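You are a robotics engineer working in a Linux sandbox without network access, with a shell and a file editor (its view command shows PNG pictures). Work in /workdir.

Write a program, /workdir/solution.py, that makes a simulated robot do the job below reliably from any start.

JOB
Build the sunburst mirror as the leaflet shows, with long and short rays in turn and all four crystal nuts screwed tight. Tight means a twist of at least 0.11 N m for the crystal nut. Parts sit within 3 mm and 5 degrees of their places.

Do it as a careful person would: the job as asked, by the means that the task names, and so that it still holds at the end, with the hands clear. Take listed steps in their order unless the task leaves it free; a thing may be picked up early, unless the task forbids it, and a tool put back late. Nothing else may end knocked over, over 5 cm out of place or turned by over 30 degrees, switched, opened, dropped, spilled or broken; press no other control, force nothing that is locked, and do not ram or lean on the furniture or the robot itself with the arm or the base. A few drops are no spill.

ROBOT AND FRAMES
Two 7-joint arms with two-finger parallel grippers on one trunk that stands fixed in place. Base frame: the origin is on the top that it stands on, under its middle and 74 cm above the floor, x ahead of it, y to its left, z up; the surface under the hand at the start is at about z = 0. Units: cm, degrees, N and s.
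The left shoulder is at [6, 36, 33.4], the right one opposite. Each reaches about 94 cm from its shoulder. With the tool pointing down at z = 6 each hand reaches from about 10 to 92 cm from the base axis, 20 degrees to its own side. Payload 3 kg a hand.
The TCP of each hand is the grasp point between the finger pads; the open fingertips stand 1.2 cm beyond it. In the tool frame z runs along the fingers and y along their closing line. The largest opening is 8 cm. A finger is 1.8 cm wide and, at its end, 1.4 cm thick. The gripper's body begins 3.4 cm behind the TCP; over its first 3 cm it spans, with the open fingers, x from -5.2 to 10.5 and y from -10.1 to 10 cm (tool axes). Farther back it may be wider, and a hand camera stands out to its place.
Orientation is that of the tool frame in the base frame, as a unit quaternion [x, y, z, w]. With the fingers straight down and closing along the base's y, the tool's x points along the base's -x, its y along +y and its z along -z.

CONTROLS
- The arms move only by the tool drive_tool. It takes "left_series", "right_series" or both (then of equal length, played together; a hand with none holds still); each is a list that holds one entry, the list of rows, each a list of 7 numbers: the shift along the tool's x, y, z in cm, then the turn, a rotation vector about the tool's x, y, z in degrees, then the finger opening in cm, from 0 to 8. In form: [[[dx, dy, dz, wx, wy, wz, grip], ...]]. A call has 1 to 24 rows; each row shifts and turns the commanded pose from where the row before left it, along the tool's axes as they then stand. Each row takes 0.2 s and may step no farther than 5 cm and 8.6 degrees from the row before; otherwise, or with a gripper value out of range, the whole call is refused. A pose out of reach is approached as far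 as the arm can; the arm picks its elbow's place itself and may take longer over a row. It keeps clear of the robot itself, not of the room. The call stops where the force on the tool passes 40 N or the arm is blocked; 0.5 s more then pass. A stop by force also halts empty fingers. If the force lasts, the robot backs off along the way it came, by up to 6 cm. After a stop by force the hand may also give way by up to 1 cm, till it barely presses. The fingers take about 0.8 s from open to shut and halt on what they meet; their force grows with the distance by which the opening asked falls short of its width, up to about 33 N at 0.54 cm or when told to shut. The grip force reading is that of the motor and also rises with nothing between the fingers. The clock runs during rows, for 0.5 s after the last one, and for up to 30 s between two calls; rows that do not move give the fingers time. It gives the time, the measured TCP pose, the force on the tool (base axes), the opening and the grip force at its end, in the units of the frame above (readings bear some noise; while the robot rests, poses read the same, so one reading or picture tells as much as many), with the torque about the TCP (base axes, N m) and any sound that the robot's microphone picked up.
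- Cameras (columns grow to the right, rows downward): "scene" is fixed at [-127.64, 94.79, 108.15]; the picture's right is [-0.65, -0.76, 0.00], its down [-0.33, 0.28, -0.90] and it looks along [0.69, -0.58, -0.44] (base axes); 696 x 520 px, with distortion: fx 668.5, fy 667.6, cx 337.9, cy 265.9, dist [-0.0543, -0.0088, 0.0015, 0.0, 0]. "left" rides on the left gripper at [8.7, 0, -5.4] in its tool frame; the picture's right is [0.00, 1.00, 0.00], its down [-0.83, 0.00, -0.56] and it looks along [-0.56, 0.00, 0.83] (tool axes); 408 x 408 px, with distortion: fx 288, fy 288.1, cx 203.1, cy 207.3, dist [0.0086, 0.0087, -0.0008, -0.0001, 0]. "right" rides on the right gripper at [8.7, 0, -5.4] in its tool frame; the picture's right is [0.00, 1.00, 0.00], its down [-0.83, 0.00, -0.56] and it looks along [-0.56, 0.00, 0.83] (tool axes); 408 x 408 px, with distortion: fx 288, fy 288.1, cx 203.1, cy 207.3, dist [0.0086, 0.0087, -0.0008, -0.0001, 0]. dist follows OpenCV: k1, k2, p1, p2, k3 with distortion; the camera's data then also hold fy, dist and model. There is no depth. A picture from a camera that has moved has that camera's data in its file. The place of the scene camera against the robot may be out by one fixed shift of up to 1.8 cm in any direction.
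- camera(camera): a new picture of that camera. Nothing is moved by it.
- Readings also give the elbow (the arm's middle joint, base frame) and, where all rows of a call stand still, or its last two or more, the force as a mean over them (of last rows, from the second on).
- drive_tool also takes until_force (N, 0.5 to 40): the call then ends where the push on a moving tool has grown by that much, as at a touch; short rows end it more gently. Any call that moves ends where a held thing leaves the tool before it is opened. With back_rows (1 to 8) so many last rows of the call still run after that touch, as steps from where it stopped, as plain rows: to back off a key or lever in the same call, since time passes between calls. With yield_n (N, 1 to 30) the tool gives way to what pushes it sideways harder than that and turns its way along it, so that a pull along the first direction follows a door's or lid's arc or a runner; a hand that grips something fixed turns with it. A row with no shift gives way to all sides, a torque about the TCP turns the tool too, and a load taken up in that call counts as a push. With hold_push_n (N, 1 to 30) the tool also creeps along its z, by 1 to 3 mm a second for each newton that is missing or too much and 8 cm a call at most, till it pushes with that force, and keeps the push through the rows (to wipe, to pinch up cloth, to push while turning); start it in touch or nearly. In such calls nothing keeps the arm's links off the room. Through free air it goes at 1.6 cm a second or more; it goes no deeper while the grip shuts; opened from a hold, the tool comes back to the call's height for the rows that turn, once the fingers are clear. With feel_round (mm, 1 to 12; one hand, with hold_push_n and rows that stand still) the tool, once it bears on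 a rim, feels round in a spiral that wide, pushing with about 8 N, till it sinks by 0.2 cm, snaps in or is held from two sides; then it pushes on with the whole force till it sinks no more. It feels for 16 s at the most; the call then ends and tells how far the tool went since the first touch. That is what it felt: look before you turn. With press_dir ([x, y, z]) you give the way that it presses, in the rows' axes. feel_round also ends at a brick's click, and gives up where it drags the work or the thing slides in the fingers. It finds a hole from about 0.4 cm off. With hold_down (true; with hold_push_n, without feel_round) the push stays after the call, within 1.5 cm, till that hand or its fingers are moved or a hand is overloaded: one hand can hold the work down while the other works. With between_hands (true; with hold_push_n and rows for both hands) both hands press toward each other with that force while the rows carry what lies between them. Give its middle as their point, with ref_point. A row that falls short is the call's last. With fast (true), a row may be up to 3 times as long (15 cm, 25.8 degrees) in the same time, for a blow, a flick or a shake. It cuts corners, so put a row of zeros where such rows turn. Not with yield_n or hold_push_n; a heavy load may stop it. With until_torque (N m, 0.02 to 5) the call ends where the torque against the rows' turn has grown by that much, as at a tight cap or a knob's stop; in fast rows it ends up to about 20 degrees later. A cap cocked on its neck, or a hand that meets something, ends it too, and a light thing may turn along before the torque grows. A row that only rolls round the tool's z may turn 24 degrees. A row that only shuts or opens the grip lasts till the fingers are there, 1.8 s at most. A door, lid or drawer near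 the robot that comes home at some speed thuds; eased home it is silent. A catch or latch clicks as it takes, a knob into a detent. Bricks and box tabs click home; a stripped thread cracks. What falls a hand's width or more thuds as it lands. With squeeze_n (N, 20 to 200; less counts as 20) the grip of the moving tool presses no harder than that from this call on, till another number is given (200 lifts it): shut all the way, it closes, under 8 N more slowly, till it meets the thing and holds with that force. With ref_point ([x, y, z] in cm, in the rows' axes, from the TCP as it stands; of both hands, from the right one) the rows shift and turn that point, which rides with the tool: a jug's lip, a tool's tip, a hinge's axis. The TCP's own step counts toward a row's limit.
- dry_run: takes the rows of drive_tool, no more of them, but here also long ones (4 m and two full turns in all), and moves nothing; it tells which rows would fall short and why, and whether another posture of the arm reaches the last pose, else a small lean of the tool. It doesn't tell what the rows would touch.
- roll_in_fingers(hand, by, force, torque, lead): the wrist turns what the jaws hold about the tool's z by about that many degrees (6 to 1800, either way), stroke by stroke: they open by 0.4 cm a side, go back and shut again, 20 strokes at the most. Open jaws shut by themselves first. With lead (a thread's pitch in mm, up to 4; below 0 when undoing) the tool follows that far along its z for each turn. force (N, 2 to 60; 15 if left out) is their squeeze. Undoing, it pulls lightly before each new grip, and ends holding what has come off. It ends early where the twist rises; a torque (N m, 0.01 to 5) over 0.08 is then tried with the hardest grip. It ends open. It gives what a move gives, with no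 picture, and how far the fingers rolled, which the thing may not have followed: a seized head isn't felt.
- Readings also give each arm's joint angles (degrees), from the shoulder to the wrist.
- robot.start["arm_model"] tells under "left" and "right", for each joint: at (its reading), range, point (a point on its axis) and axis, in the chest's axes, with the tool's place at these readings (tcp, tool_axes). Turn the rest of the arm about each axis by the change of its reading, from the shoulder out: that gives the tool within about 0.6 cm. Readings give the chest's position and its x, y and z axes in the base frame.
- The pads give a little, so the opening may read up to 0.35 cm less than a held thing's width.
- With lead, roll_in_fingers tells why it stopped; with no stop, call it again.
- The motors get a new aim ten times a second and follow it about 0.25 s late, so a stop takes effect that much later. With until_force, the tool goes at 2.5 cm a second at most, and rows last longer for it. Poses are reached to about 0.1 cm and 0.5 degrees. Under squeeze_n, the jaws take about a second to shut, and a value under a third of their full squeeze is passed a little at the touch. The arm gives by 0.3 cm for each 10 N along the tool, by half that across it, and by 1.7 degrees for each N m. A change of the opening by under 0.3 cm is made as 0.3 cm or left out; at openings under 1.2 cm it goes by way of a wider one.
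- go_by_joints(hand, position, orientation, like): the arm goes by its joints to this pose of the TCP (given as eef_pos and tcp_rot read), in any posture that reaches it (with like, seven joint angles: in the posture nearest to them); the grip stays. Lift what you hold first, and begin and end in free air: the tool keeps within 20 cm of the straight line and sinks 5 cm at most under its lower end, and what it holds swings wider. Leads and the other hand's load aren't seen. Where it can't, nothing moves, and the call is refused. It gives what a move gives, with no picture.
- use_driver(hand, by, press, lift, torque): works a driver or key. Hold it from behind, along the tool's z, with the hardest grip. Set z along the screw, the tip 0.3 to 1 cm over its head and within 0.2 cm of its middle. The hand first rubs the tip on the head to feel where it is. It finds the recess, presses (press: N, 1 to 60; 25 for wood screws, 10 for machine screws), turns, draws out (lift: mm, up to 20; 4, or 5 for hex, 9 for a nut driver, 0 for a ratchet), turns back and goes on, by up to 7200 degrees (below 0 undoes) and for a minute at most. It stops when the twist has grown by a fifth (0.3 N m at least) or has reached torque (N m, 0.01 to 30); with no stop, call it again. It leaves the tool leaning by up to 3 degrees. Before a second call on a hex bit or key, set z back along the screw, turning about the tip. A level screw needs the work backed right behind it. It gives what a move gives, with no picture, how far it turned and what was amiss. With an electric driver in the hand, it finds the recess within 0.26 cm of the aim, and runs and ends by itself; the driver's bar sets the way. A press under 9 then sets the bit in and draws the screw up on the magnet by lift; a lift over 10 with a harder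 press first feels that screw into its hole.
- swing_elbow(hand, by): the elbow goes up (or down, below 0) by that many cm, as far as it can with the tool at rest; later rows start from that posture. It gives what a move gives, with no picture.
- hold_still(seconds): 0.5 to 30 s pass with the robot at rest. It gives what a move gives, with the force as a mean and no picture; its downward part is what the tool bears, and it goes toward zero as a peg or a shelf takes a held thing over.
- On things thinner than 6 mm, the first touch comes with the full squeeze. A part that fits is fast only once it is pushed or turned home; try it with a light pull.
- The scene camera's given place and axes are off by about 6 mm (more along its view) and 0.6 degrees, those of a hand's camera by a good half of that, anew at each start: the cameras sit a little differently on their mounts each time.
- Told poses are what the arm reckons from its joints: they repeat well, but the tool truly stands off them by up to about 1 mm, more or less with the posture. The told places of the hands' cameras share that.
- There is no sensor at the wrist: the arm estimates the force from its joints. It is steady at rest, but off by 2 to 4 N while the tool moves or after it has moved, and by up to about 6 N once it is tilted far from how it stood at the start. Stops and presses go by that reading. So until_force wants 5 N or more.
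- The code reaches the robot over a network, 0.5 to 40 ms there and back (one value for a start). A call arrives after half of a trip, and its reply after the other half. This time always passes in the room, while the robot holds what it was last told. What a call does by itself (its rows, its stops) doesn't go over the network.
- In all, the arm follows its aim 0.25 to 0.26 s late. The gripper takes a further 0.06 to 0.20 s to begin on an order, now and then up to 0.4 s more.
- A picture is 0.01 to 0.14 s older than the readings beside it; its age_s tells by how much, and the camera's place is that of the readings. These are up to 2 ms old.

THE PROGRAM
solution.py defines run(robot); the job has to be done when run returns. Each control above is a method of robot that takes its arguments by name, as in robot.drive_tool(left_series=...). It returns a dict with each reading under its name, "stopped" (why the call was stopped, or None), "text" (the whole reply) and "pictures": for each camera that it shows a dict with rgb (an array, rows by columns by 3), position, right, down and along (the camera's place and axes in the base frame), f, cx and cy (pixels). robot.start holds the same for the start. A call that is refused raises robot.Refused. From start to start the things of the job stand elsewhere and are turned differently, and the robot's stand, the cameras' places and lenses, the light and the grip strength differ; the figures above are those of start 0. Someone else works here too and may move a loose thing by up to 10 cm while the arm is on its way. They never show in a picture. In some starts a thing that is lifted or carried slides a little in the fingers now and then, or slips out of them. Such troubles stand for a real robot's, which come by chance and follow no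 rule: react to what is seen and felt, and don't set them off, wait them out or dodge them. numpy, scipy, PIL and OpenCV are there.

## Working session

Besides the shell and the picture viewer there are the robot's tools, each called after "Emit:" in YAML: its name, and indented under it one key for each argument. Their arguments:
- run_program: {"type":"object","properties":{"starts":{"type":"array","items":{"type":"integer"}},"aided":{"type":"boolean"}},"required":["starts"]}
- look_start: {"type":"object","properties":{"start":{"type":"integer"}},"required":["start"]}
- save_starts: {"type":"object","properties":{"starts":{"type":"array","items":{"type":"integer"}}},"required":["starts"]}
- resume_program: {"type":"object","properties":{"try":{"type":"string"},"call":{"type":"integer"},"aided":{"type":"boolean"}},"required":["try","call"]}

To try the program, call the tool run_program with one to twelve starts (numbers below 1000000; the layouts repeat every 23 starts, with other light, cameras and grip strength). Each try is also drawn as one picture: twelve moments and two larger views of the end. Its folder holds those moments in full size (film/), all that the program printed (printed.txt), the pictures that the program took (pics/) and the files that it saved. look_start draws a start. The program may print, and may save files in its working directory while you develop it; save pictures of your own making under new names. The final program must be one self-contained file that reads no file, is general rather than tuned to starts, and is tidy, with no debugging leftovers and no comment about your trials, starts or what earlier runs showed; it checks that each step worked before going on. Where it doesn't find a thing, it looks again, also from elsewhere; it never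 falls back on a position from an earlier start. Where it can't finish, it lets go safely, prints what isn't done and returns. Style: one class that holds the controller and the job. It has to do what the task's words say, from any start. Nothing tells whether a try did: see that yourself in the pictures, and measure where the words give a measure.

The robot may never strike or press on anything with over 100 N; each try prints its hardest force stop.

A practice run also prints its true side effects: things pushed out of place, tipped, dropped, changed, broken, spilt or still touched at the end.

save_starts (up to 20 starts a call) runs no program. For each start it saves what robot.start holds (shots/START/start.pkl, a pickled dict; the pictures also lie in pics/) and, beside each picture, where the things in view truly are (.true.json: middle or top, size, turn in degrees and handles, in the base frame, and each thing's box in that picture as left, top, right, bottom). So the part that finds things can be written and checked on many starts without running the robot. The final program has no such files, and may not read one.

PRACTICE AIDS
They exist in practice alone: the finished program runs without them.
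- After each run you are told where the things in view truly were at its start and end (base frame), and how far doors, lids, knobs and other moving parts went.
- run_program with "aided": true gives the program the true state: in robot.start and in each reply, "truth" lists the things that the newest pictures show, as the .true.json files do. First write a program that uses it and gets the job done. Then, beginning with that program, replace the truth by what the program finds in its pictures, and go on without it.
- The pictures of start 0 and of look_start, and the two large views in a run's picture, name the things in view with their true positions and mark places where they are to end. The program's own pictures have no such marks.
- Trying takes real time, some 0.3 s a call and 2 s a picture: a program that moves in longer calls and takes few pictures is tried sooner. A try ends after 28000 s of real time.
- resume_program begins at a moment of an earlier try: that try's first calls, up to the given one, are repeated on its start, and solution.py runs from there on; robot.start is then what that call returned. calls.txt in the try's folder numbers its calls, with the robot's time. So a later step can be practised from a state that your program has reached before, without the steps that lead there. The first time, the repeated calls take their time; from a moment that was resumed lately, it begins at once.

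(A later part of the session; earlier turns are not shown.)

```bash
cd /workdir && cat src/f_job.py
```

```text
# ------------------------------------------------------------------- the job

APPROACH_OPENING = {"long ray": 2.4, "short ray": 2.4, "mirror": 1.4, "bezel": 1.5, "nut": 3.4, "disc": 2.0}
HELD_WIDTH = {"long ray": 1.32, "short ray": 1.32, "mirror": 0.35, "bezel": 0.4, "nut": 2.05, "disc": 0.45}
SURVEY = [(36, bearing, 31, 0, 27) for bearing in (-80, -48, -16, 16, 48, 78)] + [
    (52, bearing, 34, 0, 15) for bearing in (70, 42, 14, -14, -42, -68)]
WORK_ROOM, WORK_RADIUS = 18.5, (39.0, 58.0)
HOVER, CARRY = 6.0, 2.2
TWIST = 0.16    # N m; the nuts count as tight from 0.11


def grasps(kind):
    """Ways to hold a part, as (cost, the hand's pose in the part's frame)."""
    leans = [(pitch, 0) for pitch in (0, 12, 22, 32, -12)]
    if kind in GEM_AT:
        spots = [pose(x=3.05, z=1.35)]
        leans += [(pitch, roll) for pitch in (0, 12, 22, 32) for roll in (-7, 7, -13, 13)]
    elif kind == "nut":
        spots = [pose(z=2.9, yaw=22.5 + angle) for angle in range(0, 360, 45)]
    else:
        radius, z, angles = {"mirror": ((RIM_INNER + RIM_OUTER) / 2, 1.85, range(0, 360, 30)),
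                             "bezel": ((WALL_INNER + WALL_OUTER) / 2, 2.0, np.add(STUD_ANGLES, 45))}[kind]
        spots = [pose(yaw=angle) @ pose(radius, 0, z, side) for angle in angles for side in (90, -90)]
    options = []
    for spot, (pitch, roll) in itertools.product(spots, leans):
        lean = pose(pitch=pitch, roll=roll)
        sag = -1.2 - carry(lean, hand_points(APPROACH_OPENING[kind])[:18])[:, 2].min()
        options.append((abs(pitch) + 2.5 * abs(roll), raised(spot, sag) @ lean))
    return options


def seats(kind):
    """Where parts of a kind belong, as poses in the disc's frame."""
    if kind in GEM_AT:
        first = 0 if kind == "long ray" else 30
        return [pose(yaw=angle) @ pose(PIN_CIRCLE, 0, PLATE_TOP) for angle in range(first, 360, 60)]
    if kind == "mirror":
        return [pose(z=HUB_TOP, yaw=angle) for angle in range(0, 360, 15)]
    if kind == "bezel":
        return [pose(z=HUB_TOP + FLANGE_TOP, yaw=angle) for angle in range(0, 360, 90)]
    return [raised(stud_at(angle), HUB_TOP + FLANGE_TOP + BEZEL_FLOOR) for angle in STUD_ANGLES]


class SunburstBuilder:
    """Drives the robot through the job and keeps track of where the parts are."""

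    def __init__(self, robot):
        self.robot = robot
        self.reading = robot.start
        self.arms = {side: arm_model(robot.start, side) for side in ("left", "right")}
        self.side = "right"         # the working arm
        self.opening = 8.0          # what its fingers were last told
        self.mount = np.eye(4)      # its camera's true pose against the told one
        self.tone = None            # the table's colour in that camera
        self.ground = None          # heights of all that is no part of the kit
        self.disc = None
        self.spot = None            # where the disc is to stand for the work
        self.loose = []             # parts on the table
        self.fitted = []            # parts on the disc; .seat is their pose in its frame
        self.held = None            # the part in the hand; .grip is its pose in the hand's frame

    # -------------------------------------------------------------- moving

    @property
    def arm(self):
        return self.arms[self.side]

    @property
    def hand(self):
        tool = pose(*self.reading[self.side + "_eef_pos"])
        tool[:3, :3] = Rotation.from_quat(self.reading[self.side + "_tcp_rot"]).as_matrix()
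        return tool @ HAND_TO_TOOL

    @property
    def width(self):
        return self.reading[self.side + "_width"]

    def call(self, control, **arguments):
        self.reading = getattr(self.robot, control)(**arguments)

    def drive(self, path, stride=4.5, rests=1, **options):
        """Run along a path of close poses. False if the move was stopped."""
        rows, last = [], self.hand
        for index, place in enumerate(path):
            ahead = offset(last, path[index + 1]) if index + 1 < len(path) else None
            if ahead is None or np.linalg.norm(ahead[:3]) > stride or np.linalg.norm(ahead[3:]) > 8.4:
                rows.append([*map(float, offset(last @ HAND_TO_TOOL, place @ HAND_TO_TOOL)), self.opening])
                last = place
        rows += [[0.0] * 6 + [self.opening]] * rests
        for first in range(0, len(rows), 24):
            self.call("drive_tool", **{self.side + "_series": [rows[first:first + 24]]}, **options)
            if self.reading["stopped"]:
                return False
        return True

    def move(self, goal, stride=4.5, **options):
        return self.drive(straight(self.hand, goal, min(1.0, stride / 2)), stride, **options)

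    def lower(self, goal, stride=0.4):
        """Move gently to a pose. False if something was touched on the way."""
        return self.move(goal, stride, until_force=7.0)

    def set_fingers(self, opening):
        self.opening = float(opening)
        self.drive([self.hand])

    def jump(self, goal):
        """Go by the joints to a pose well above the table, with the elbow upright."""
        joints = solve_joints(self.arm, goal)
        self.call("go_by_joints", hand=self.side, position=goal[:3, 3].tolist(),
                  orientation=Rotation.from_matrix((goal @ HAND_TO_TOOL)[:3, :3]).as_quat().tolist(),
                  **({} if joints is None else {"like": joints.tolist()}))

    def assembly(self):
        for part in self.fitted:
            part.pose = self.disc.pose @ part.seat
        return [self.disc] + self.fitted

    def obstacles(self, without=()):
        parts = [part for part in self.loose + self.assembly() if not any(part is other for other in without)]
        return np.maximum(grown(self.ground, 0.5), grown(with_parts(np.zeros(MAP_SHAPE), parts), 0.25))

    def is_free(self, path, heights, opening, cargo=()):
        """Whether the arm can take all poses of a path without its hand or cargo touching anything."""
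        points = np.vstack([hand_points(opening), np.reshape(cargo, (-1, 3))])
        swept = np.array([carry(place, points) for place in path])
        below = heights[map_cells(swept)]
        if ((swept[..., 2] < below + 0.3) & (below > 0)).any() or swept[..., 2].min() < -0.1:
            return False
        return all(solve_joints(self.arm, place) is not None for place in path[::-4] + path[:1])

    def cargo(self):
        return carry(self.held.grip, underside(self.held.kind)) if self.held else ()

    def route(self, goal):
        """The lowest and shortest free way to a pose, or None."""
        start, end = polar(self.arm, self.hand), polar(self.arm, goal)
        wrist = -self.arm.sense * self.reading[self.side + "_joint angles"][6]
        start[3] = wrist + wrap(start[3] - wrist)
        heights, cargo = self.obstacles(), self.cargo()
        hanging = -(cargo @ self.hand[2, :3]).min() if self.held else 1.8
        bands = [(0, 99), (33, 99), (33, 44)] + [(radius, radius) for radius in (36, 31, 44, 52, 60, 68)]
        for z, (near, far) in itertools.product((0, 4.2, 6.5, 9, 14, 22, 32), bands):
            vias = [np.r_[np.clip(stop[0], near, far), stop[1], max(stop[2], z + hanging), stop[3:]]
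                    for stop in (start, end)]
            lifts = [np.r_[stop[:2], via[2:]] for stop, via in zip((start, end), vias)] if z < 9 else vias
            path = swing(self.arm, [start, lifts[0], *vias, lifts[1], end]) or [goal]
            if self.is_free(path[min(2, len(path) - 1):], heights, self.width, cargo):
                return path
        return None

    def travel(self, goal, opening=None):
        """Bring the hand to a pose in free air. False if it didn't get there."""
        if opening is not None:
            self.opening = float(opening)
        for _ in range(3):
            self.right_elbow()
            path = self.route(goal)
            if path is None or not self.drive(path):
                return False
            miss = offset(self.hand, goal)
            if np.linalg.norm(miss[:3]) < 0.4 and np.linalg.norm(miss[3:]) < 2:
                return True
        return False

    def right_elbow(self):
        """Undo a sideways swing of the elbow."""
        _, lean, swung, *_ = self.reading[self.side + "_joint angles"]
        joints = solve_joints(self.arm, self.hand)
        if abs(swung) > 75:
            rest = from_polar(self.arm, 38, np.clip(polar(self.arm, self.hand)[1], -70, 70), 33, 0, 20)
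            path = self.route(rest)
            if path is not None and self.drive(path):
                self.jump(rest)
        elif abs(swung) > 30 and abs(lean) > 15 and joints is not None and (
                abs(joints[6] - self.arm.limits[6].mean()) < np.ptp(self.arm.limits[6]) / 2 - 5):
            self.call("swing_elbow", hand=self.side, by=30.0)

    # -------------------------------------------------------------- looking

    def look(self):
        view = make_view(self.robot.camera(camera=self.side)["pictures"][self.side], self.hand, self.width)
        set_mount(view, self.mount)
        classify(view, table_tone([view]) if self.tone is None else self.tone)
        return view

    def spot_disc(self, views):
        """The views that show the disc whole where it was last seen, each with the disc's pose."""
        fits = [(view, fit_rough(view, "disc", place)) for view in views for place in find_round(view, "disc")
                if (presence(view, SimpleNamespace(kind="disc", pose=place)) or 0) > 0.35]
        sightings = [(view, levelled(fit.pose)) for view, fit in fits if fit.quality > (0.5 if self.fitted else 0.65)]
        return [(view, place) for view, place in sightings if distance(place, sightings[-1][1]) < 1.5]

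    def choose_arm(self):
        """Find the disc from above. The arm nearest to it works, and the other is parked high up."""
        for self.side in self.arms:
            self.move(raised(self.hand, max(0, 32 - self.hand[2, 3])))
        for self.side in self.arms:
            self.jump(from_polar(self.arm, 34, 0, 45, 0, 25))
        for bearing, self.side in itertools.product((0, 45, -60), ("right", "left")):
            if bearing:
                self.jump(from_polar(self.arm, 34, self.arm.sense * bearing, 45, 0, 25))
            sightings = self.spot_disc([self.look()])
            if bearing:
                self.jump(from_polar(self.arm, 34, 0, 45, 0, 25))
            if sightings:
                worker, self.side = sorted(self.arms, key=lambda side: distance(self.arms[side].base, sightings[0][1]))
                self.jump(from_polar(self.arm, 32, 0, 62, 0, 25))
                self.side = worker
                return
        raise RuntimeError("the backing disc was not found")

    def survey(self):
        """Look over the whole table: find the disc and the loose parts and map all else."""
        views = []
        for radius, bearing, *rest in SURVEY:
            self.jump(from_polar(self.arm, radius, self.arm.sense * bearing, *rest))
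            self.call("hold_still", seconds=0.5)
            views.append(self.look())
        self.tone = table_tone(views)
        for view in views:
            classify(view, self.tone)
        sightings = self.spot_disc(views)
        if not sightings:
            raise RuntimeError("the backing disc was not found")
        seen_in = [view for view, _ in sightings]
        place = sightings[0][1]
        if self.disc is None:
            fit = calibrate(seen_in, place, self.mount)
            self.mount, place = fit.mount, levelled(fit.pose)
            for view in views:
                set_mount(view, self.mount)
        self.disc = SimpleNamespace(kind="disc", pose=orient_disc(seen_in, place, self.fitted))
        self.loose = []
        self.add_missing(views)
        self.ground = carve_heights(views, self.loose + self.assembly())
        self.jump(from_polar(self.arm, 36, polar(self.arm, self.hand)[1], 31, 0, 27))

    def missing(self, kind):
        return KIT[kind] - sum(part.kind == kind for part in self.loose + self.fitted + [self.held] if part)

    def add_missing(self, views):
        for kind in KIT:
            if self.missing(kind):
                found = find_parts(views, kind, self.loose + self.assembly())
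                self.loose += [part for part in found if part.quality + part.score > 1.5][:self.missing(kind)]

    def look_down_on(self, place, height, turn=0.0):
        """A view of a spot from above, or None if the hand can't get there."""
        radius, bearing = polar(self.arm, place)[:2]
        for pitch, back in itertools.product((25, 10, 35), (0, 6, -6, 12)):
            goal = from_polar(self.arm, radius + 5 - back, bearing, height, turn, pitch)
            if self.is_free([goal], self.obstacles(), self.width, self.cargo()):
                return self.look() if self.travel(goal) else None
        return None

    def search(self, place):
        """Look around a spot for parts that are not where they were thought to be."""
        for height, turn in ((20, 0), (26, 40), (26, -40)):
            view = self.look_down_on(place, height, turn)
            if view is not None:
                self.track_disc(view)
                self.forget_absent(view)
                self.add_missing([view])
                if not any(map(self.missing, KIT)):
                    return

    def forget_absent(self, view):
        everything = self.loose + self.assembly()
        scores = [presence(view, part, [other for other in everything if other is not part]) for part in self.loose]
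        self.loose = [part for part, score in zip(self.loose, scores) if score is None or score > 0.35]

    def track(self, view, part):
        """Measure a loose part that should be close to its known pose. False if it isn't there."""
        if part.kind in TURN_PERIOD or part.kind == "mirror":
            starts = find_round(view, part.kind)
        else:
            starts = find_rays(view, part.kind)
        starts = [pose(*start[:3, 3], yaw_of(start if part.kind in GEM_AT else part.pose))
                  for start in starts if distance(start, part.pose) < 1.5]
        fit = max((fit_rough(view, part.kind, start) for start in starts + [part.pose]), key=lambda fit: fit.quality)
        if fit.quality < 0.65:
            return False
        period = TURN_PERIOD.get(part.kind, 360)
        part.pose = pose(*fit.pose[:2, 3], 0, yaw_of(part.pose) + wrap(yaw_of(fit.pose) - yaw_of(part.pose), period))
        return True

    def in_front(self, *kinds):
        """Bodies of the held part and of the fitted ones of some kinds."""
        if self.held:
            self.held.pose = self.hand @ self.held.grip
        return placed_solids([part for part in self.assembly() if part.kind in kinds] + [self.held] * bool(self.held))

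    def track_disc(self, view):
        """Measure the disc where it should be. False if it isn't there or can't be seen."""
        studs = placed_solids([self.disc])[2:]
        riders = [("stud", [stud_at(angle) for angle in STUD_ANGLES], self.in_front("mirror", "nut"))]
< truncated lines 299-424 >
...      return place
        return None

    def park(self, shun=False):
        """Put the held part down on a free spot of the table."""
        part, place = self.held, self.choose_parking(shun)
        if place is None:
            raise RuntimeError(f"there is no room to put down a {part.kind}")
        arrived = self.travel(raised(place, CARRY) @ np.linalg.inv(part.grip))
        if not self.still_held():
            return
        if not arrived:
            raise RuntimeError(f"the way is blocked for a {part.kind}")
        self.measure_held(self.look())
        self.move(raised(place, 1.0) @ np.linalg.inv(part.grip))
        self.lower(raised(place, -0.03) @ np.linalg.inv(part.grip), 0.25)
        if self.still_held():
            part.pose = place
            self.loose.append(part)
            self.release()

    def release(self):
        self.set_fingers(APPROACH_OPENING[self.held.kind])
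        self.held = None
        self.move(raised(self.hand, HOVER - 1), 2.5)

    def measure_held(self, view):
        """Measure how the part sits in the fingers. False if it can't be made out."""
        part = self.held
        fit = fit_edges([view], part.kind, view.hand @ part.grip, (0.3, 0.3, 0.06, 1, 1, 2), (10, 6, 4, 2.5, 2))
        if fit.quality < 0.6:
            return False
        part.grip = np.linalg.solve(view.hand, fit.pose)
        return True

    def draw_out(self, ray):
        """With a fingertip, draw a ray that can't be gripped to where it can."""
        if ray.kind not in GEM_AT:
            raise RuntimeError(f"the {ray.kind} can't be gripped where it lies")
        heights, others = self.obstacles([ray]), [part for part in self.loose if part is not ray]
        fixed, bearing = self.obstacles(self.loose), polar(self.arm, ray.pose @ pose(x=2.3))[1]
        touches = []
        for pitch, turn in itertools.product((10, -10, 22, -20, 32, 42), (0, -20, 20, -45, 45)):
            tip = pose(*carry(ray.pose, [2.3, 0, RAY_TOP]), bearing + turn, pitch)
            touch = tip @ pose(-0.9 * np.sign(pitch), 0, 1.2)
            if self.is_free([touch @ pose(z=height) for height in np.linspace(0, HOVER, 6)], heights, 0):
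                touches.append(touch)
        plans = []
        for angle, length in itertools.product(range(0, 360, 15), range(3, 28, 3)):
            shift = carry(pose(yaw=angle), [length, 0, 0])
            swept = carry(ray.pose, underside(ray.kind)) + np.linspace(0.15, 1, 2 * length)[:, None, None] * shift
            if not fixed[map_cells(swept)].any():
                flat = swept.reshape(-1, 3)[::2]
                blockers = [part for part in others if distance(part.pose, ray.pose) < length + 22 and np.linalg.norm(
                    (flat[:, None] - carry(part.pose, underside(part.kind)))[..., :2], axis=-1).min() < 1.0]
                plans.append((length + 20 * len(blockers), pose(*shift), swept, blockers))
        for _, shift, swept, blockers in sorted(plans, key=lambda plan: plan[0]):
            free = self.obstacles([ray] + blockers) if blockers else heights
            choice = self.choose_grasp(SimpleNamespace(kind=ray.kind, pose=shift @ ray.pose), grown(free, 0.75))
            touch = next((touch for touch in touches[:6] if choice and choice[0] < 26
                          and self.is_free(straight(touch, shift @ touch), free, 0)), None)
            if touch is None:
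                continue
            if blockers:
                way = np.zeros(MAP_SHAPE)
                way[map_cells(swept)] = 1
                if self.pick(max(blockers, key=lambda part: distance(part.pose, ray.pose))):
                    self.park(grown(way, 3) > 0)
                return
            relative = np.linalg.solve(ray.pose, touch)
            if self.hover_over(ray, touch @ pose(z=HOVER), 0):
                touch = ray.pose @ relative
                self.move(raised(touch, 0.3), 2.0)
                press = dict(hold_push_n=8.0, press_dir=(-(touch @ HAND_TO_TOOL)[2, :3]).tolist())
                self.drive([self.hand], rests=6, **press)
                self.move(shift @ self.hand, 1.0, **press)
                self.move(self.hand @ pose(z=HOVER))
                ray.pose = shift @ ray.pose
            return
        raise RuntimeError(f"a {ray.kind} lies where it can't be reached")

    # -------------------------------------------------------------- the disc

    def in_the_way(self):
        zone = self.keep_out()
        return [part for part in self.loose if zone[map_cells(carry(part.pose, underside(part.kind)))].any()]

    def suits(self, place, room, slack=0.0):
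        return (WORK_RADIUS[0] - slack <= distance(place, self.arm.base) <= WORK_RADIUS[1] + slack
                and room[map_cells(place[:3, 3])] >= WORK_ROOM - slack)

    def choose_spot(self, room):
        """The spot with room for the whole sunburst that takes the least clearing and sliding."""
        start, best = self.disc.pose, (np.inf, None)
        least = min(room[map_cells(start[:3, 3])] - 0.5, WORK_ROOM - 2 if self.fitted else PLATE_RADIUS + 1)
        points = [carry(part.pose, underside(part.kind)) for part in self.loose]
        for radius, bearing in itertools.product(np.arange(*WORK_RADIUS, 1.5), range(-90, 91, 2)):
            spot = levelled(from_polar(self.arm, radius + 0.5, bearing, 0))
            way = np.linspace(start[:3, 3], spot[:3, 3], 20)
            if self.suits(spot, room) and room[map_cells(way)].min() >= least:
                gaps = [np.linalg.norm(corners[:, None] - way, axis=-1).min(0) for corners in points]
                cost = (sum(gap[-1] < WORK_ROOM or gap.min() < PLATE_RADIUS + 2.5 for gap in gaps)
                        + 0.05 * distance(start, spot) - 0.3 * min(room[map_cells(spot[:3, 3])], WORK_ROOM + 2))
                best = min(best, (cost, spot), key=lambda option: option[0])
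        if best[1] is None:
            raise RuntimeError("there is no room to build the mirror")
        return best[1]

    def slide_disc(self):
        """Pull the disc by a leading stud toward the work spot, with a finger squarely behind the stud."""
        way = self.spot[:3, 3] - levelled(self.disc.pose)[:3, 3]
        heading, heights, options = way / np.linalg.norm(way), self.obstacles(self.assembly()), []
        trailed = 1 - np.exp(-np.linalg.norm(way) / 20)
        for angle, pitch, side, askew in itertools.product(STUD_ANGLES, (0, 12, 22, 32), (90, -90), range(-60, 61, 15)):
            stud = self.disc.pose @ stud_at(angle)
            lever = (stud[:3, 3] - self.disc.pose[:3, 3]) / STUD_CIRCLE
            lead = lever @ heading
            lever = (1 - trailed) * lever + trailed * heading
            end = self.spot[:3, 3] + STUD_CIRCLE * lever / np.linalg.norm(lever)
            yaw = np.degrees(np.arctan2(way[1], way[0])) + side + askew
            grasp, goal = (pose(*point[:2], STUD_TOP + 0.05, yaw, pitch) for point in (stud[:3, 3], end))
            if lead > 0:
                options.append((abs(askew) + 0.5 * pitch - 60 * lead + 0.1 * abs(polar(self.arm, grasp)[3]),
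                                angle, grasp, goal))
        for _, angle, grasp, goal in sorted(options, key=lambda option: option[0]):
            if self.is_free(straight(goal, grasp) + straight(grasp, grasp @ pose(z=HOVER)), heights, 2.0):
                break
        else:
            raise RuntimeError("the disc can't be slid to where there is room")
        if not (self.travel(grasp @ pose(z=HOVER), APPROACH_OPENING["disc"]) and self.track_disc(self.look())):
            return
        grasp[:2, 3] = (self.disc.pose @ stud_at(angle))[:2, 3]
        if self.move(grasp @ pose(z=2)) and self.lower(grasp):
            self.set_fingers(0)
            if self.width > 0.2:
                self.move(goal, 1.1)
                self.disc.pose = pose(*(self.hand[:3, 3] - grasp[:3, 3])) @ self.disc.pose
            self.set_fingers(APPROACH_OPENING["disc"])
        self.move(self.hand @ pose(z=HOVER))

    def place_disc(self):
        """See to it that the disc stands within reach, with room for its rays."""
        room = room_around(self.ground > 0)
        for _ in range(60):
            if self.suits(self.disc.pose, room, 1.3):
                self.spot = levelled(self.disc.pose)
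            elif self.spot is None or not self.suits(self.spot, room):
                self.spot = self.choose_spot(room)
            blockers = self.in_the_way()
            if blockers:
                if self.pick(self.handiest(blockers)):
                    self.park()
            elif distance(self.spot, self.disc.pose) > 0.01:
                self.slide_disc()
                self.find_disc()
            else:
                return
        raise RuntimeError("no room could be made for the mirror")

    def handiest(self, parts):
        def effort(part):
            choice = self.choose_grasp(part, self.obstacles([part]))
            return (choice[0] if choice else 200) + 0.2 * distance(part.pose, self.hand)
        return min(parts, key=effort)

    # -------------------------------------------------------------- building

    def choose_seat(self):
        """The free seat for the held part that is easiest to reach, or None."""
        part, heights = self.held, self.obstacles(self.assembly())
        wrist, options = polar(self.arm, self.hand)[3], []
        for seat in seats(part.kind):
            goal = self.disc.pose @ seat @ np.linalg.inv(part.grip)
            if any(other.kind == part.kind and distance(other.seat, seat) < 1 for other in self.fitted):
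                continue
            if part.kind == "mirror" and min(distance(goal, self.disc.pose @ stud_at(a)) for a in STUD_ANGLES) < 3.6:
                continue
            if self.is_free([goal, raised(goal, 4)], heights, APPROACH_OPENING[part.kind]):
                options.append((abs(polar(self.arm, goal)[3] - wrist / 2), seat))
        return min(options, key=lambda option: option[0])[1] if options else None

    def above(self, seat, height):
        """The hand's pose that holds its part so high above a seat."""
        return raised(self.disc.pose @ seat, height) @ np.linalg.inv(self.held.grip)

    def line_up(self, seat, height, tolerance):
        """Steer the held part by sight until it stands right above its seat. False if that fails."""
        for _ in range(4):
            view = self.look()
            if not (self.measure_held(view) and self.track_disc(view)):
                return False
            miss = offset(raised(self.disc.pose @ seat, height), self.hand @ self.held.grip)
            if np.linalg.norm(miss[:2]) < tolerance and abs(miss[2]) < 0.3 and np.linalg.norm(miss[3:]) < 1.5:
                return True
            self.move(self.above(seat, height), 1.5)
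            tolerance += 0.05
        return False

    def sink(self, seat):
        """Lower the lined-up part onto its seat. False if it hangs on something."""
        part = self.held
        rest = THREAD_LENGTH if part.kind == "nut" else 0

        def gap():
            return offset(self.disc.pose @ seat, self.hand @ part.grip)[2] - rest

        self.lower(self.above(seat, rest - 0.08), 0.17)
        if part.kind == "nut":
            if gap() > 0.15:
                self.drive([self.hand], rests=4, hold_push_n=6.0, feel_round=3.0)
            return gap() < 0.17
        return gap() < 0.2 and self.is_seated(self.look(), part.kind, seat)

    def screw_on(self, seat):
        """Run the nut down its stud until it holds the twist twice in a row. False if it never does."""
        held_before = False
        for _ in range(9):
            self.call("roll_in_fingers", hand=self.side, by=1800.0, force=15.0, torque=TWIST, lead=10 * THREAD_PITCH)
            self.opening = self.width
            holds = "twist" in (self.reading["stopped"] or "")
            if holds and held_before and self.reading["fingers rolled"] < 45:
                return True
            held_before = holds
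            height = offset(self.disc.pose @ seat, self.hand @ self.held.grip)[2]
            if height < -0.2:
                self.move(raised(self.hand, 0.1 - height))
        return False

    def put_in(self):
        """Put the held part on its seat and check that it sits there."""
        part, seat = self.held, self.choose_seat()
        if seat is None:
            return self.park()
        clear = STUD_TOP + 0.7 - seat[2, 3]
        close = 1.45 if part.kind in GEM_AT else clear - 0.25
        entry = seat @ pose(x=2.5) if part.kind in GEM_AT else seat
        high = CARRY + 0.2 - PLATE_TOP if part.kind in GEM_AT else clear
        arrived = self.travel(self.above(entry, high))
        if not self.still_held():
            return
        if not (arrived and self.line_up(entry, high, 0.4)):
            self.park()
            return self.find_disc()
        for _ in range(3):
            self.move(self.above(seat, close), 1.5)
            if not self.line_up(seat, close, 0.12):
                break
            if self.sink(seat):
                part.seat, part.tight = seat, part.kind == "nut" and self.screw_on(seat)
                self.fitted.append(part)
                self.release()
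                return self.check_seated(part)
        if self.still_held():
            self.move(self.above(seat, high), 1.5)
            self.move(self.above(entry, high), 1.5)
            self.park()

    def is_seated(self, view, kind, seat):
        """Whether a picture shows a part on its seat."""
        hub = carry(self.disc.pose, prism(((HUB_RADIUS, 0), (HUB_RADIUS, HUB_TOP))))
        fit = fit_edges([view], kind, self.disc.pose @ seat, (0.3, 0.3, 0.03, 0.2, 0.2, 3), (7, 4, 2.5, 2),
                        [hub] if kind in GEM_AT else ())
        return fit.quality > 0.55 and distance(fit.pose, self.disc.pose @ seat) < 0.27

    def check_seated(self, part):
        view = self.look()
        return self.track_disc(view) and self.is_seated(view, part.kind, part.seat)

    def add(self, kind):
        """Bring one more part of a kind to its place."""
        wanted = len(self.fitted) + 1
        for _ in range(14):
            self.place_disc()
            if not any(part.kind == kind for part in self.loose):
                self.survey()
            stock = [part for part in self.loose if part.kind == kind]
            if not stock:
                raise RuntimeError(f"a {kind} was not found")
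            if self.pick(self.handiest(stock)):
                self.put_in()
            if len(self.fitted) == wanted:
                return
        raise RuntimeError(f"a {kind} would not go in")

    def build(self):
        self.choose_arm()
        self.survey()
        self.calibrate_close()
        self.place_disc()
        self.calibrate_close()
        for kind, count in KIT.items():
            for _ in range(count):
                self.add(kind)


def run(robot):
    SunburstBuilder(robot).build()
```

```bash
cd /workdir && sed -n 295,428p src/f_job.py
```

```text
    def track_disc(self, view):
        """Measure the disc where it should be. False if it isn't there or can't be seen."""
        studs = placed_solids([self.disc])[2:]
        riders = [("stud", [stud_at(angle) for angle in STUD_ANGLES], self.in_front("mirror", "nut"))]
        if any(part and part.kind == "mirror" for part in self.fitted + [self.held]):
            riders += [(kind, [part.seat for part in self.fitted if part.kind == kind],
                        self.in_front("mirror", "bezel", "nut") + studs) for kind in GEM_AT]
        fit = fit_edges([view], "disc", levelled(self.disc.pose), (0.3, 0.3, 0.06, 0.1, 0.1, 1.0), (7, 4, 3, 2, 2),
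                        self.in_front(*KIT) + studs, riders)
        if fit.quality < 0.6 or fit.count < 40:
            return False
        self.disc.pose = fit.pose
        return True

    def find_disc(self):
        """Look for the disc around its last known place."""
        for height, turn in ((22, 0), (30, 30), (30, -30)):
            view = self.look_down_on(self.disc.pose, height, turn)
            for _, place in self.spot_disc([view] if view else []):
                self.disc.pose = orient_disc([view], place, self.fitted)
                if self.track_disc(view):
                    return
        raise RuntimeError("the backing disc was lost from sight")

    def calibrate_close(self):
        """Calibrate the camera on the bare disc, from all sides that the arm can reach."""
        views, bearing = [], polar(self.arm, self.disc.pose)[1]
        for yaw, z in ((0, 18), (-70, 9), (0, 6), (70, 9), (150, 7)):
            side = pose(*self.disc.pose[:2, 3], 0, bearing + self.arm.sense * yaw)
            goals = [side @ pose(ahead + z * np.tan(np.radians(pitch)), 0, z, 0, pitch) for ahead in (0, 4, 8)
                     for pitch in ((28, 35) if z > 10 else (0, 12, 24))]
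            heights = self.obstacles()
            goal = next((goal for goal in goals if self.is_free([goal], heights, 8)), None)
            if goal is not None and self.travel(goal, 8):
                views.append(self.look())
        fit = calibrate(views, self.disc.pose, self.mount) if len(views) > 1 else None
        if fit is None or fit.quality < 0.85:
            return False
        self.mount, self.disc.pose = fit.mount, levelled(fit.pose)
        return True

    # -------------------------------------------------------------- handling

    def choose_grasp(self, part, heights, upright=False):
        """The handiest free way to hold a part, as (cost, the hand's pose in its frame), or None."""
        wrist = polar(self.arm, self.hand)[3]
        options = [(cost + 0.05 * abs(polar(self.arm, part.pose @ grasp)[3] - wrist / 3), grasp)
                   for cost, grasp in grasps(part.kind) if not (upright and cost)]
        for cost, grasp in sorted(options, key=lambda option: option[0]):
            path = [part.pose @ grasp @ pose(z=height) for height in np.linspace(0, HOVER, 6)]
            if self.is_free(path, heights, APPROACH_OPENING[part.kind]):
                return cost, grasp
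        return None

    def hover_over(self, part, goal, opening):
        """Go to a pose above a loose part and measure it. False if it has to be approached anew."""
        before = part.pose
        if not self.travel(goal, opening):
            return False
        if not self.track(self.look(), part):
            self.loose = [other for other in self.loose if other is not part]
            self.search(before)
            return False
        return distance(before, part.pose) < 1.5 and abs(wrap(yaw_of(before) - yaw_of(part.pose))) < 25

    def pick(self, part):
        """Take a loose part and lift it. False if it isn't in the hand."""
        choice = self.choose_grasp(part, self.obstacles([part]))
        if choice is None:
            self.draw_out(part)
            return False
        grasp = choice[1]
        if not self.hover_over(part, part.pose @ grasp @ pose(z=HOVER), APPROACH_OPENING[part.kind]):
            return False
        goal = part.pose @ grasp
        if not (self.move(goal @ pose(z=2.2)) and self.lower(goal)):
            self.move(goal @ pose(z=HOVER))
            return False
        grip = np.linalg.solve(self.hand, part.pose)
        self.set_fingers(0)
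        if abs(self.width - HELD_WIDTH[part.kind]) > 0.33:
            self.set_fingers(APPROACH_OPENING[part.kind])
            self.move(goal @ pose(z=HOVER))
            return False
        self.loose = [other for other in self.loose if other is not part]
        self.held, part.grip = part, np.linalg.inv(grasp)
        part.grip[[0, 2], 3] = grip[[0, 2], 3]
        if part.kind in GEM_AT:
            part.grip = pose(*part.grip[:3, 3] * [1, 0, 1], pitch=-polar(self.arm, goal)[4])
        part.width = self.width
        self.move(goal @ pose(z=CARRY / goal[2, 2]), 1.2)
        return self.still_held()

    def still_held(self):
        """Whether the part is still between the fingers. If not, it is looked for."""
        if abs(self.width - self.held.width) < 0.6 * self.held.width:
            return True
        self.held, place = None, self.hand @ self.held.grip
        self.opening = 8.0
        self.move(self.hand @ pose(z=3))
        self.search(place)
        return False

    def keep_out(self):
        """The cells of the map that the disc needs: its way to the work spot and the room around that."""
        points, start = map_points()[..., :2], self.disc.pose[:2, 3]
        way = self.spot[:2, 3] - start
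        along = np.clip((points - start) @ way / max(way @ way, 1e-6), 0, 1)
        reach = WORK_ROOM if self.fitted else PLATE_RADIUS + 2.5
        return ((np.linalg.norm(points - start - along[..., None] * way, axis=-1) < reach)
                | (np.linalg.norm(points - self.spot[:2, 3], axis=-1) < WORK_ROOM))

    def choose_parking(self, shun):
        """A free pose on the table for the held part, from which it is easy to take again, or None."""
        part, heights = self.held, self.obstacles()
        room = room_around((heights > 0) | self.keep_out() | shun)
        outline_points, here = underside(part.kind), self.hand
        turns = (-50, -25, 0, 25, 50)
        options = []
        for radius, bearing, turn in itertools.product(np.arange(32, 70, 2.0), range(-100, 101, 2), turns):
            hand = from_polar(self.arm, radius, bearing, 0, turn)
            options.append((distance(hand, here) + 0.5 * distance(hand, self.spot) + 0.05 * abs(turn), hand))
        beneath = levelled(np.linalg.inv(levelled(np.linalg.inv(part.grip))))
        for _, hand in sorted(options, key=lambda option: option[0]):
            place = hand @ beneath
            if room[map_cells(carry(place, outline_points))].min() > 2.0:
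                goal = place @ np.linalg.inv(part.grip)
                if (self.is_free([goal, raised(goal, 4)], grown(heights, 0.5), APPROACH_OPENING[part.kind])
                        and self.choose_grasp(SimpleNamespace(kind=part.kind, pose=place), heights, True)):
                    return place
        return None

    def park(self, shun=False):
        """Put the held part down on a free spot of the table."""
```

```bash
cd /workdir && cat src/a_geometry.py src/b_kit.py src/d_map.py src/e_arm.py
```

```text
"""Build the sunburst mirror with one arm and its hand camera.

The arm nearest to the backing disc does the work. It calibrates its camera on
the disc, surveys the table, slides the disc to a spot where the whole sunburst
is within reach, and then follows the leaflet: long rays, short rays, mirror,
bezel, nuts. Every part is looked at before it is taken, in the hand, and after
it has been put in.

Lengths are in cm and angles in degrees. Poses are 4 x 4 matrices. The "hand
frame" has its origin at the TCP, z up the fingers, y along their closing line
and x pointing away from the camera.
"""
import itertools
from types import SimpleNamespace

import cv2
import numpy as np
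from scipy import ndimage
from scipy.spatial.transform import Rotation

# ------------------------------------------------------------------ geometry

HAND_TO_TOOL = np.diag([-1.0, 1.0, -1.0, 1.0])


def pose(x=0.0, y=0.0, z=0.0, yaw=0.0, pitch=0.0, roll=0.0):
    matrix = np.eye(4)
    matrix[:3, :3] = Rotation.from_euler("ZYX", [yaw, pitch, roll], degrees=True).as_matrix()
    matrix[:3, 3] = x, y, z
    return matrix


def nudge(step):
    """Pose from a shift and a rotation vector."""
    matrix = np.eye(4)
    matrix[:3, :3] = cv2.Rodrigues(np.radians(np.asarray(step[3:6], float)))[0]
    matrix[:3, 3] = step[:3]
    return matrix


def offset(start, end):
    """Shift and rotation vector that lead from one pose to another, in the first one's axes."""
    matrix = np.linalg.solve(start, end)
    return np.r_[matrix[:3, 3], Rotation.from_matrix(matrix[:3, :3]).as_rotvec(degrees=True)]


def raised(matrix, height):
    return pose(z=height) @ matrix


def levelled(matrix, z=0.0):
    return pose(*matrix[:2, 3], z, yaw_of(matrix))


def carry(matrix, points):
    return np.asarray(points) @ matrix[:3, :3].T + matrix[:3, 3]


def yaw_of(matrix):
    return np.degrees(np.arctan2(matrix[1, 0], matrix[0, 0]))


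def tilt_of(matrix):
    return np.degrees(np.arccos(np.clip(matrix[2, 2], -1, 1)))


def distance(one, other):
    """Horizontal distance between two poses."""
    return np.linalg.norm(one[:2, 3] - other[:2, 3])


def wrap(angle, period=360.0):
    return (angle + period / 2) % period - period / 2


def ring(radius, z, count=24, x=0.0, y=0.0, phase=0.0):
    angles = np.radians(phase + np.arange(count) * 360 / count)
    return np.stack([x + radius * np.cos(angles), y + radius * np.sin(angles), np.full(count, z)], 1)


def box(xs, ys, zs):
    return np.array(list(itertools.product(xs, ys, zs)), float)


def prism(profile, count=24, x=0.0, y=0.0, phase=0.0):
    """Corners of a turned body, given as (radius, z) pairs."""
    return np.vstack([ring(radius, z, count, x, y, phase) for radius, z in profile])


# ----------------------------------------------------- the parts of the kit

PLATE_RADIUS, PLATE_TOP = 10.2, 0.59
HUB_RADIUS, HUB_TOP = 4.05, 1.93
SLOT_HALF_WIDTH, WEDGE_RADIUS, WEDGE_TOP = 0.773, 6.6, 1.34
PIN_CIRCLE = 5.3
STUD_CIRCLE, STUD_RADIUS, STUD_TOP = 5.7, 0.25, 3.48
STUD_ANGLES = (15, 105, 195, 285)
RAY_START, RAY_END, RAY_HALF_WIDTH, RAY_TOP, RAY_HOLE = -1.09, 4.39, 0.7, 1.2, 0.335
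GEM_AT = {"long ray": 9.9, "short ray": 6.9}
GEM_COLOUR = {"long ray": "pink", "short ray": "blue"}
FLANGE_RADIUS, FLANGE_TOP, RIM_INNER, RIM_OUTER, RIM_TOP = 5.37, 0.3, 4.07, 4.32, 1.62
BEZEL_INNER, BEZEL_FLOOR, BEZEL_HOLE, WALL_INNER, WALL_OUTER, WALL_TOP = 4.55, 0.4, 0.35, 6.8, 7.12, 1.58
NUT_CONE = ((0.875, 0.0), (0.65, 1.2))
NUT_CRYSTAL = ((0.65, 1.2), (1.125, 1.7), (1.125, 2.5), (0.62, 3.1))
THREAD_PITCH, THREAD_LENGTH = 0.08, 0.45
KIT = {"long ray": 6, "short ray": 6, "mirror": 1, "bezel": 1, "nut": 4}
LEAFLET_WIDTH, LEAFLET_SLOPE = 42.0, 1.9


def stud_at(angle):
    return pose(yaw=angle) @ pose(x=STUD_CIRCLE)


def solids(kind):
    """Convex bodies, as corner lists, that together hold a part."""
    if kind in GEM_AT:
        gem = GEM_AT[kind]
        return [box((RAY_START, RAY_END), (-RAY_HALF_WIDTH, RAY_HALF_WIDTH), (0, RAY_TOP)),
                np.vstack([box([RAY_END], (-0.6, 0.6), (0, 0.6)), box([gem], (-0.3, 0.3), (0, 0.4))]),
                prism(((0.78, 0.4), (0.78, 0.8), (0.4, 1.1)), 8, x=gem)]
    if kind == "mirror":
        return [prism(((FLANGE_RADIUS, 0), (FLANGE_RADIUS, FLANGE_TOP), (RIM_OUTER, RIM_TOP)))]
    if kind == "bezel":
        return [prism(((WALL_OUTER + 0.1, 0), (WALL_OUTER + 0.1, WALL_TOP)), 36)]
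    if kind == "nut":
        return [prism(NUT_CONE, 16), prism(NUT_CRYSTAL, 8)]
    return [prism(((PLATE_RADIUS, 0), (PLATE_RADIUS, PLATE_TOP)), 36),
            prism(((WEDGE_RADIUS + 0.1, 0), (WEDGE_RADIUS + 0.1, HUB_TOP)))] + [
        carry(stud_at(angle), prism(((STUD_RADIUS, 0), (STUD_RADIUS, STUD_TOP)), 8)) for angle in STUD_ANGLES]


# An edge is an array of rows (point, tangent). The functions below give the
# edges of a part that show well from the point "eye", all in the part's frame.

def line_edge(start, end, count):
    start, end = np.array(start, float), np.array(end, float)
    points = start + (np.arange(count)[:, None] + 0.5) / count * (end - start)
    return np.hstack([points, np.tile(end - start, (count, 1))])


def round_edge(radius, z, count, x=0.0, y=0.0):
    """A circle that runs anticlockwise; a negative radius makes it run clockwise."""
    points = ring(abs(radius), z, count, x, y)
    return np.hstack([points, np.cross([0, 0, np.sign(radius)], points - [x, y, z])])


def brink(edge, eye):
    """That share of a level edge whose side face, to its right, is turned away from the eye."""
    return edge[(np.cross(edge[:, 3:], [0, 0, 1]) * (eye - edge[:, :3])).sum(1) < 0]


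def front(edge, eye):
    return edge[(np.cross(edge[:, 3:], [0, 0, 1]) * (eye - edge[:, :3])).sum(1) > 0]


def outline(corners, eye, spacing=0.25):
    """Silhouette of a convex body."""
    axes = np.linalg.svd((corners.mean(0) - eye)[None])[2]
    seen = (corners - eye) @ axes.T
    hull = corners[cv2.convexHull(np.float32(seen[:, 1:] / seen[:, :1]), returnPoints=False)[:, 0]]
    return np.vstack([line_edge(start, end, max(1, round(np.linalg.norm(end - start) / spacing)))
                      for start, end in zip(hull, np.roll(hull, -1, 0))])


def moved(edge, place):
    return np.hstack([carry(place, edge[:, :3]), edge[:, 3:] @ place[:3, :3].T])


def disc_edges(eye):
    edges = [brink(round_edge(PLATE_RADIUS, PLATE_TOP, 120), eye), round_edge(HUB_RADIUS, HUB_TOP, 96)]
    wedge = np.vstack([line_edge([4.4, SLOT_HALF_WIDTH, WEDGE_TOP], [6.4, SLOT_HALF_WIDTH, WEDGE_TOP], 5),
                       line_edge([6.4, -SLOT_HALF_WIDTH, WEDGE_TOP], [4.4, -SLOT_HALF_WIDTH, WEDGE_TOP], 5)])
    back = line_edge([WEDGE_RADIUS, -0.75, WEDGE_TOP], [WEDGE_RADIUS, 0.75, WEDGE_TOP], 4)
    slot = np.vstack([wedge, moved(back, pose(yaw=15))])
    return np.vstack(edges + [brink(moved(slot, pose(yaw=angle)), eye) for angle in range(0, 360, 30)])


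def stud_edges(eye):
    profile = (STUD_RADIUS, STUD_TOP - 0.9), (STUD_RADIUS, STUD_TOP - 0.14), (STUD_RADIUS - 0.09, STUD_TOP)
    edge = outline(prism(profile, 12), eye, 0.12)
    return edge[edge[:, 2] > STUD_TOP - 0.85]


def ray_edges(kind, eye):
    half, top = RAY_HALF_WIDTH, RAY_TOP
    ends = [line_edge([RAY_START, half - 0.1, z], [RAY_START, 0.1 - half, z], 6) for z in (top, 0)]
    gem = round_edge(0.75, 0.7, 16, x=GEM_AT[kind])
    return np.vstack([line_edge([RAY_START, -half, top], [RAY_END, -half, top], 18),
                      line_edge([RAY_END, half, top], [RAY_START, half, top], 18),
                      ends[0], front(ends[1], eye), round_edge(-RAY_HOLE, top, 16),
                      gem[gem[:, 0] > GEM_AT[kind] - 0.4]])


def mirror_edges(eye):
    flange = round_edge(FLANGE_RADIUS, FLANGE_TOP, 72)
    hidden = np.linalg.norm((flange[:, :3] + (eye - flange[:, :3]) * (RIM_TOP - FLANGE_TOP)
                             / (eye[2] - FLANGE_TOP))[:, :2], axis=1) < RIM_OUTER + 0.15
    return np.vstack([flange[~hidden], front(round_edge(FLANGE_RADIUS, 0.0, 72), eye),
                      brink(round_edge(RIM_OUTER, RIM_TOP, 72), eye),
                      brink(round_edge(-RIM_INNER, RIM_TOP, 72), eye)])


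def bezel_edges(eye):
    floor = np.vstack([round_edge(-BEZEL_INNER, BEZEL_FLOOR, 90), front(round_edge(-BEZEL_INNER, 0.0, 90), eye)]
                      + [round_edge(-BEZEL_HOLE, BEZEL_FLOOR, 14, *stud_at(angle)[:2, 3]) for angle in STUD_ANGLES])
    rise = (WALL_TOP - floor[:, 2:3]) / (eye[2] - floor[:, 2:3])
    hidden = np.linalg.norm((floor[:, :3] + (eye - floor[:, :3]) * rise)[:, :2], axis=1) > WALL_INNER - 0.05
    return np.vstack([floor[~hidden], brink(round_edge(WALL_OUTER, WALL_TOP, 120), eye),
                      brink(round_edge(-WALL_INNER, WALL_TOP, 120), eye)])


def nut_edges(eye):
    cone, crystal = (outline(corners, eye, 0.2) for corners in solids("nut"))
    rise = (1.7 - cone[:, 2:3]) / (eye[2] - cone[:, 2:3])
    hidden = np.linalg.norm((cone[:, :3] + (eye - cone[:, :3]) * rise)[:, :2], axis=1) < 1.2
    return np.vstack([cone[~hidden], crystal[crystal[:, 2] > 1.6]])


def edges_of(kind, eye):
    if kind in GEM_AT:
        return ray_edges(kind, eye)
    return dict(disc=disc_edges, stud=stud_edges, mirror=mirror_edges, bezel=bezel_edges, nut=nut_edges)[kind](eye)


# ---------------------------------------------------------------- the height map

CELL, TALL = 0.25, 99.0
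MAST, MAST_RADIUS = np.array([-2.0, 0.0, 0.0]), 10.0
MAP_CORNER, MAP_SHAPE = np.array([-25.0, -130.0]), (460, 1040)


def map_points(z=0.0):
    rows, columns = np.indices(MAP_SHAPE)
    return np.stack([MAP_CORNER[0] + rows * CELL, MAP_CORNER[1] + columns * CELL, np.full(MAP_SHAPE, z)], -1)


def map_cells(points):
    cells = np.clip(np.round((np.asarray(points)[..., :2] - MAP_CORNER) / CELL), 0, np.array(MAP_SHAPE) - 1)
    return cells[..., 0].astype(int), cells[..., 1].astype(int)


def carve_heights(views, parts):
    """Upper bounds on the height of everything but the parts: space is free where the table shows through it."""
    masks = []
    for view in views:
        free = ((view.maps["table"] > 0.3) | covered(view, placed_solids(parts), 6)) & view.clear
        free = cv2.medianBlur(np.uint8(free), 5)
        _, labels, stats, _ = cv2.connectedComponentsWithStats(free)
        masks.append((free > 0) & (stats[labels, cv2.CC_STAT_AREA] > 2500))
    heights = np.full(MAP_SHAPE, TALL)
    for z in (0, 1, 2, 3, 4, 5, 6, 8, 10, 12, 14, 17, 20):
        unknown = heights == TALL
        points = map_points(z)[unknown]
        free = np.any([sample(mask, project(view, points)) > 0.9 for view, mask in zip(views, masks)], 0)
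        heights[unknown] = np.where(free, z, TALL)
    heights = cv2.morphologyEx(heights, cv2.MORPH_OPEN, np.ones((3, 3), np.uint8))
    for leaflet in find_leaflets(heights):
        heights = lean_leaflet(heights, leaflet)
    heights[np.linalg.norm(map_points() - MAST, axis=-1) < MAST_RADIUS] = TALL
    return heights


def find_leaflets(heights):
    """Poses of the middles of the leaflets' feet: straight edges of their width with bare table before them."""
    taken, half = np.float32(heights > 0), LEAFLET_WIDTH / 2
    span = np.linspace(1 - half, half - 1, 21)
    behind, before = box((0.8, 2.0, 5.0), span, [0]), box((-0.8, -1.6), span, [0])
    beside = box((1.0, 2.0), (-half - 0.8, half + 0.8), [0])
    border = map_points()[cv2.morphologyEx(taken, cv2.MORPH_GRADIENT, np.ones((2, 2))) > 0]
    border = border[(border[:, 0] > 30) & (border[:, 0] < 65)]
    candidates = []
    for yaw in range(-30, 31, 2):
        inside, ahead, aside = (taken[map_cells(border[:, None] + carry(pose(yaw=yaw), points))].mean(1)
                                for points in (behind, before, beside))
        score = inside - ahead - 0.05 * aside
        candidates += [(score[index], yaw, border[index]) for index in np.flatnonzero(score > 0.88)]
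    leaflets = []
    for _, yaw, middle in sorted(candidates, key=lambda candidate: -candidate[0]):
        foot = pose(*middle, yaw)
        if all(distance(foot, other) > half for other in leaflets):
            edge = carry(np.linalg.inv(foot), border)
            edge = edge[(abs(edge[:, 0]) < 1.2) & (abs(edge[:, 1]) < half - 3)]
            slope, depth = np.polyfit(edge[:, 1], edge[:, 0], 1)
            leaflets.append(foot @ pose(x=depth - CELL / 2, yaw=-np.degrees(slope)))
    return leaflets


def lean_leaflet(heights, leaflet):
    """A leaflet leans back, which leaves room above its foot that no view from the front can prove."""
    depth, side, _ = carry(np.linalg.inv(leaflet), map_points()).transpose(2, 0, 1)
    sheet = (depth > -1) & (depth < 14) & (abs(side) < LEAFLET_WIDTH / 2 + 2) & (heights > 0)
    return np.where(sheet, np.maximum(depth * LEAFLET_SLOPE + 0.8, 0), heights)


def with_parts(heights, parts):
    heights = heights.copy()
    for corners in placed_solids(parts):
        rows, columns = map_cells(corners)
        window = heights[rows.min():rows.max() + 1, columns.min():columns.max() + 1]
        mask = cv2.fillConvexPoly(np.zeros(window.shape, np.uint8), cv2.convexHull(
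            np.int32(np.stack([columns - columns.min(), rows - rows.min()], 1))), 1) > 0
        window[mask] = np.maximum(window[mask], corners[:, 2].max())
    return heights


def grown(heights, margin):
    size = 2 * round(margin / CELL) + 1
    return cv2.dilate(heights, cv2.getStructuringElement(cv2.MORPH_ELLIPSE, (size, size)))


def room_around(taken):
    """For each cell of the map, the distance to the nearest one that is taken."""
    return cv2.distanceTransform(np.uint8(~taken), cv2.DIST_L2, 5) * CELL


# ------------------------------------------------------------------- the arm

WRIST_STRETCH = 17.0    # how much farther than its last joint the hand turns when the elbow helps


def arm_model(start, side):
    model, chest = start["arm_model"][side], pose(*start["chest position"])
    chest[:3, :3] = np.array(start["chest axes"]).T
    axes = np.array(model["axis"]) @ chest[:3, :3].T
    axes /= np.linalg.norm(axes, axis=1, keepdims=True)
    tool = pose(*model["tcp"])
    tool[:3, :3] = np.array(model["tool_axes"]).T
    points = carry(chest, model["point"])
    return SimpleNamespace(at=np.array(model["at"]), limits=np.array(model["range"]), points=points, axes=axes,
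                           hand=chest @ tool @ HAND_TO_TOOL, base=pose(*points[0, :2]), sense=np.sign(axes[0, 2]))


def forward(arm, joints):
    """The hand's pose and the joints' points and axes."""
    turn, shift, points, axes = np.eye(3), np.zeros(3), [], []
    for point, axis, angle in zip(arm.points, arm.axes, np.radians(joints - arm.at)):
        points.append(turn @ point + shift)
        axes.append(turn @ axis)
        turn = turn @ cv2.Rodrigues(axis * angle)[0]
        shift = points[-1] - turn @ point
    hand = np.eye(4)
    hand[:3, :3], hand[:3, 3] = turn @ arm.hand[:3, :3], turn @ arm.hand[:3, 3] + shift
    return hand, np.array(points), np.array(axes)


def polar(arm, hand):
    """A hand's pose as (radius, bearing, z, yaw against the bearing, pitch, roll) about the arm's base."""
    x, y, z = hand[:3, 3] - arm.base[:3, 3]
    yaw, pitch, roll = Rotation.from_matrix(hand[:3, :3]).as_euler("ZYX", degrees=True)
    bearing, middle = np.degrees(np.arctan2(y, x)), -arm.sense * arm.limits[6].mean()
    return np.array([np.hypot(x, y), bearing, z, middle + wrap(yaw - bearing - middle), pitch, roll])


def from_polar(arm, radius, bearing, z, yaw=0.0, pitch=0.0, roll=0.0):
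    return arm.base @ pose(yaw=bearing) @ pose(radius, 0, z, yaw, pitch, roll)


def solve_joints(arm, hand):
    """Joint angles with the elbow upright that bring the hand to a pose, or None."""
    radius, bearing, _, yaw, _, _ = polar(arm, hand)
    joints = np.array([arm.sense * bearing, radius - 20, 0, np.clip(200 - 1.5 * radius, 60, 165), 0, 35,
                       -arm.sense * yaw])
    for _ in range(25):
        reached, points, axes = forward(arm, joints)
        miss = np.r_[hand[:3, 3] - reached[:3, 3], 20 * cv2.Rodrigues(hand[:3, :3] @ reached[:3, :3].T)[0][:, 0]]
        if np.linalg.norm(miss) < 0.02:
            slack = np.array([-3, -3, 0, 0, -3, -3, WRIST_STRETCH + 1])
            return joints if (abs(joints - arm.limits.mean(1)) <= np.ptp(arm.limits, axis=1) / 2 + slack).all() else None
        slopes = np.vstack([np.cross(axes, reached[:3, 3] - points).T, 20 * axes.T]) * [1, 1, 0, 1, 1, 1, 1]
        step = np.degrees(slopes.T @ np.linalg.solve(slopes @ slopes.T + 0.5 * np.eye(6), miss))
        joints = joints + step * min(1, 25 / abs(step).max())
    return None


def hand_points(opening):
    """Points on the outside of the hand."""
    fingers = box((-0.9, 0, 0.9), opening / 2 + np.array([0, 0.7, 1.4]), [-1.2])
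    shanks = box((-1.0, 1.0), [opening / 2 + 2.6], [2.5])
    return np.vstack([fingers, fingers * [1, -1, 1], shanks, shanks * [1, -1, 1],
                      box((-3.0, 0, 3.0), np.linspace(-10, 10, 11), (3.5, 9.5)),
                      box((-10.5, -8.5, -6.5, 5.2), (-2.2, 0, 2.2), (3.5, 8.5)),
                      ring(5.5, 13, 8), ring(9, 17, 12), ring(9, 28, 12)])


def underside(kind):
    """Points on the bottom of a part."""
    if kind in GEM_AT:
        return box(np.linspace(RAY_START, GEM_AT[kind] + 0.8, 12), (-0.7, 0.7), [0])
    radius = max(abs(corners[:, 0]).max() for corners in solids(kind))
    return np.vstack([ring(radius, 0, 8 + 4 * round(radius)), ring(radius / 2, 0, 12)])


def straight(start, end, step=1.0):
    """Poses along a straight move, without its start."""
    change = offset(start, end)
    count = int(max(np.linalg.norm(change[:3]) / step, np.linalg.norm(change[3:]) / (4 * step))) + 1
    return [start @ nudge(change * (index + 1) / count) for index in range(count)]


def swing(arm, stops):
    """Poses along a move round the arm's base through polar stops, without its start."""
    path = []
    for start, end in zip(stops, stops[1:]):
        size = abs(end - start) * [1, max(start[0], end[0]) / 57, 1, 0.3, 0.3, 0.3]
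        if size.max() > 1e-6:
            path += [from_polar(arm, *stop) for stop in np.linspace(start, end, int(np.linalg.norm(size)) + 2)[1:]]
    return path
```

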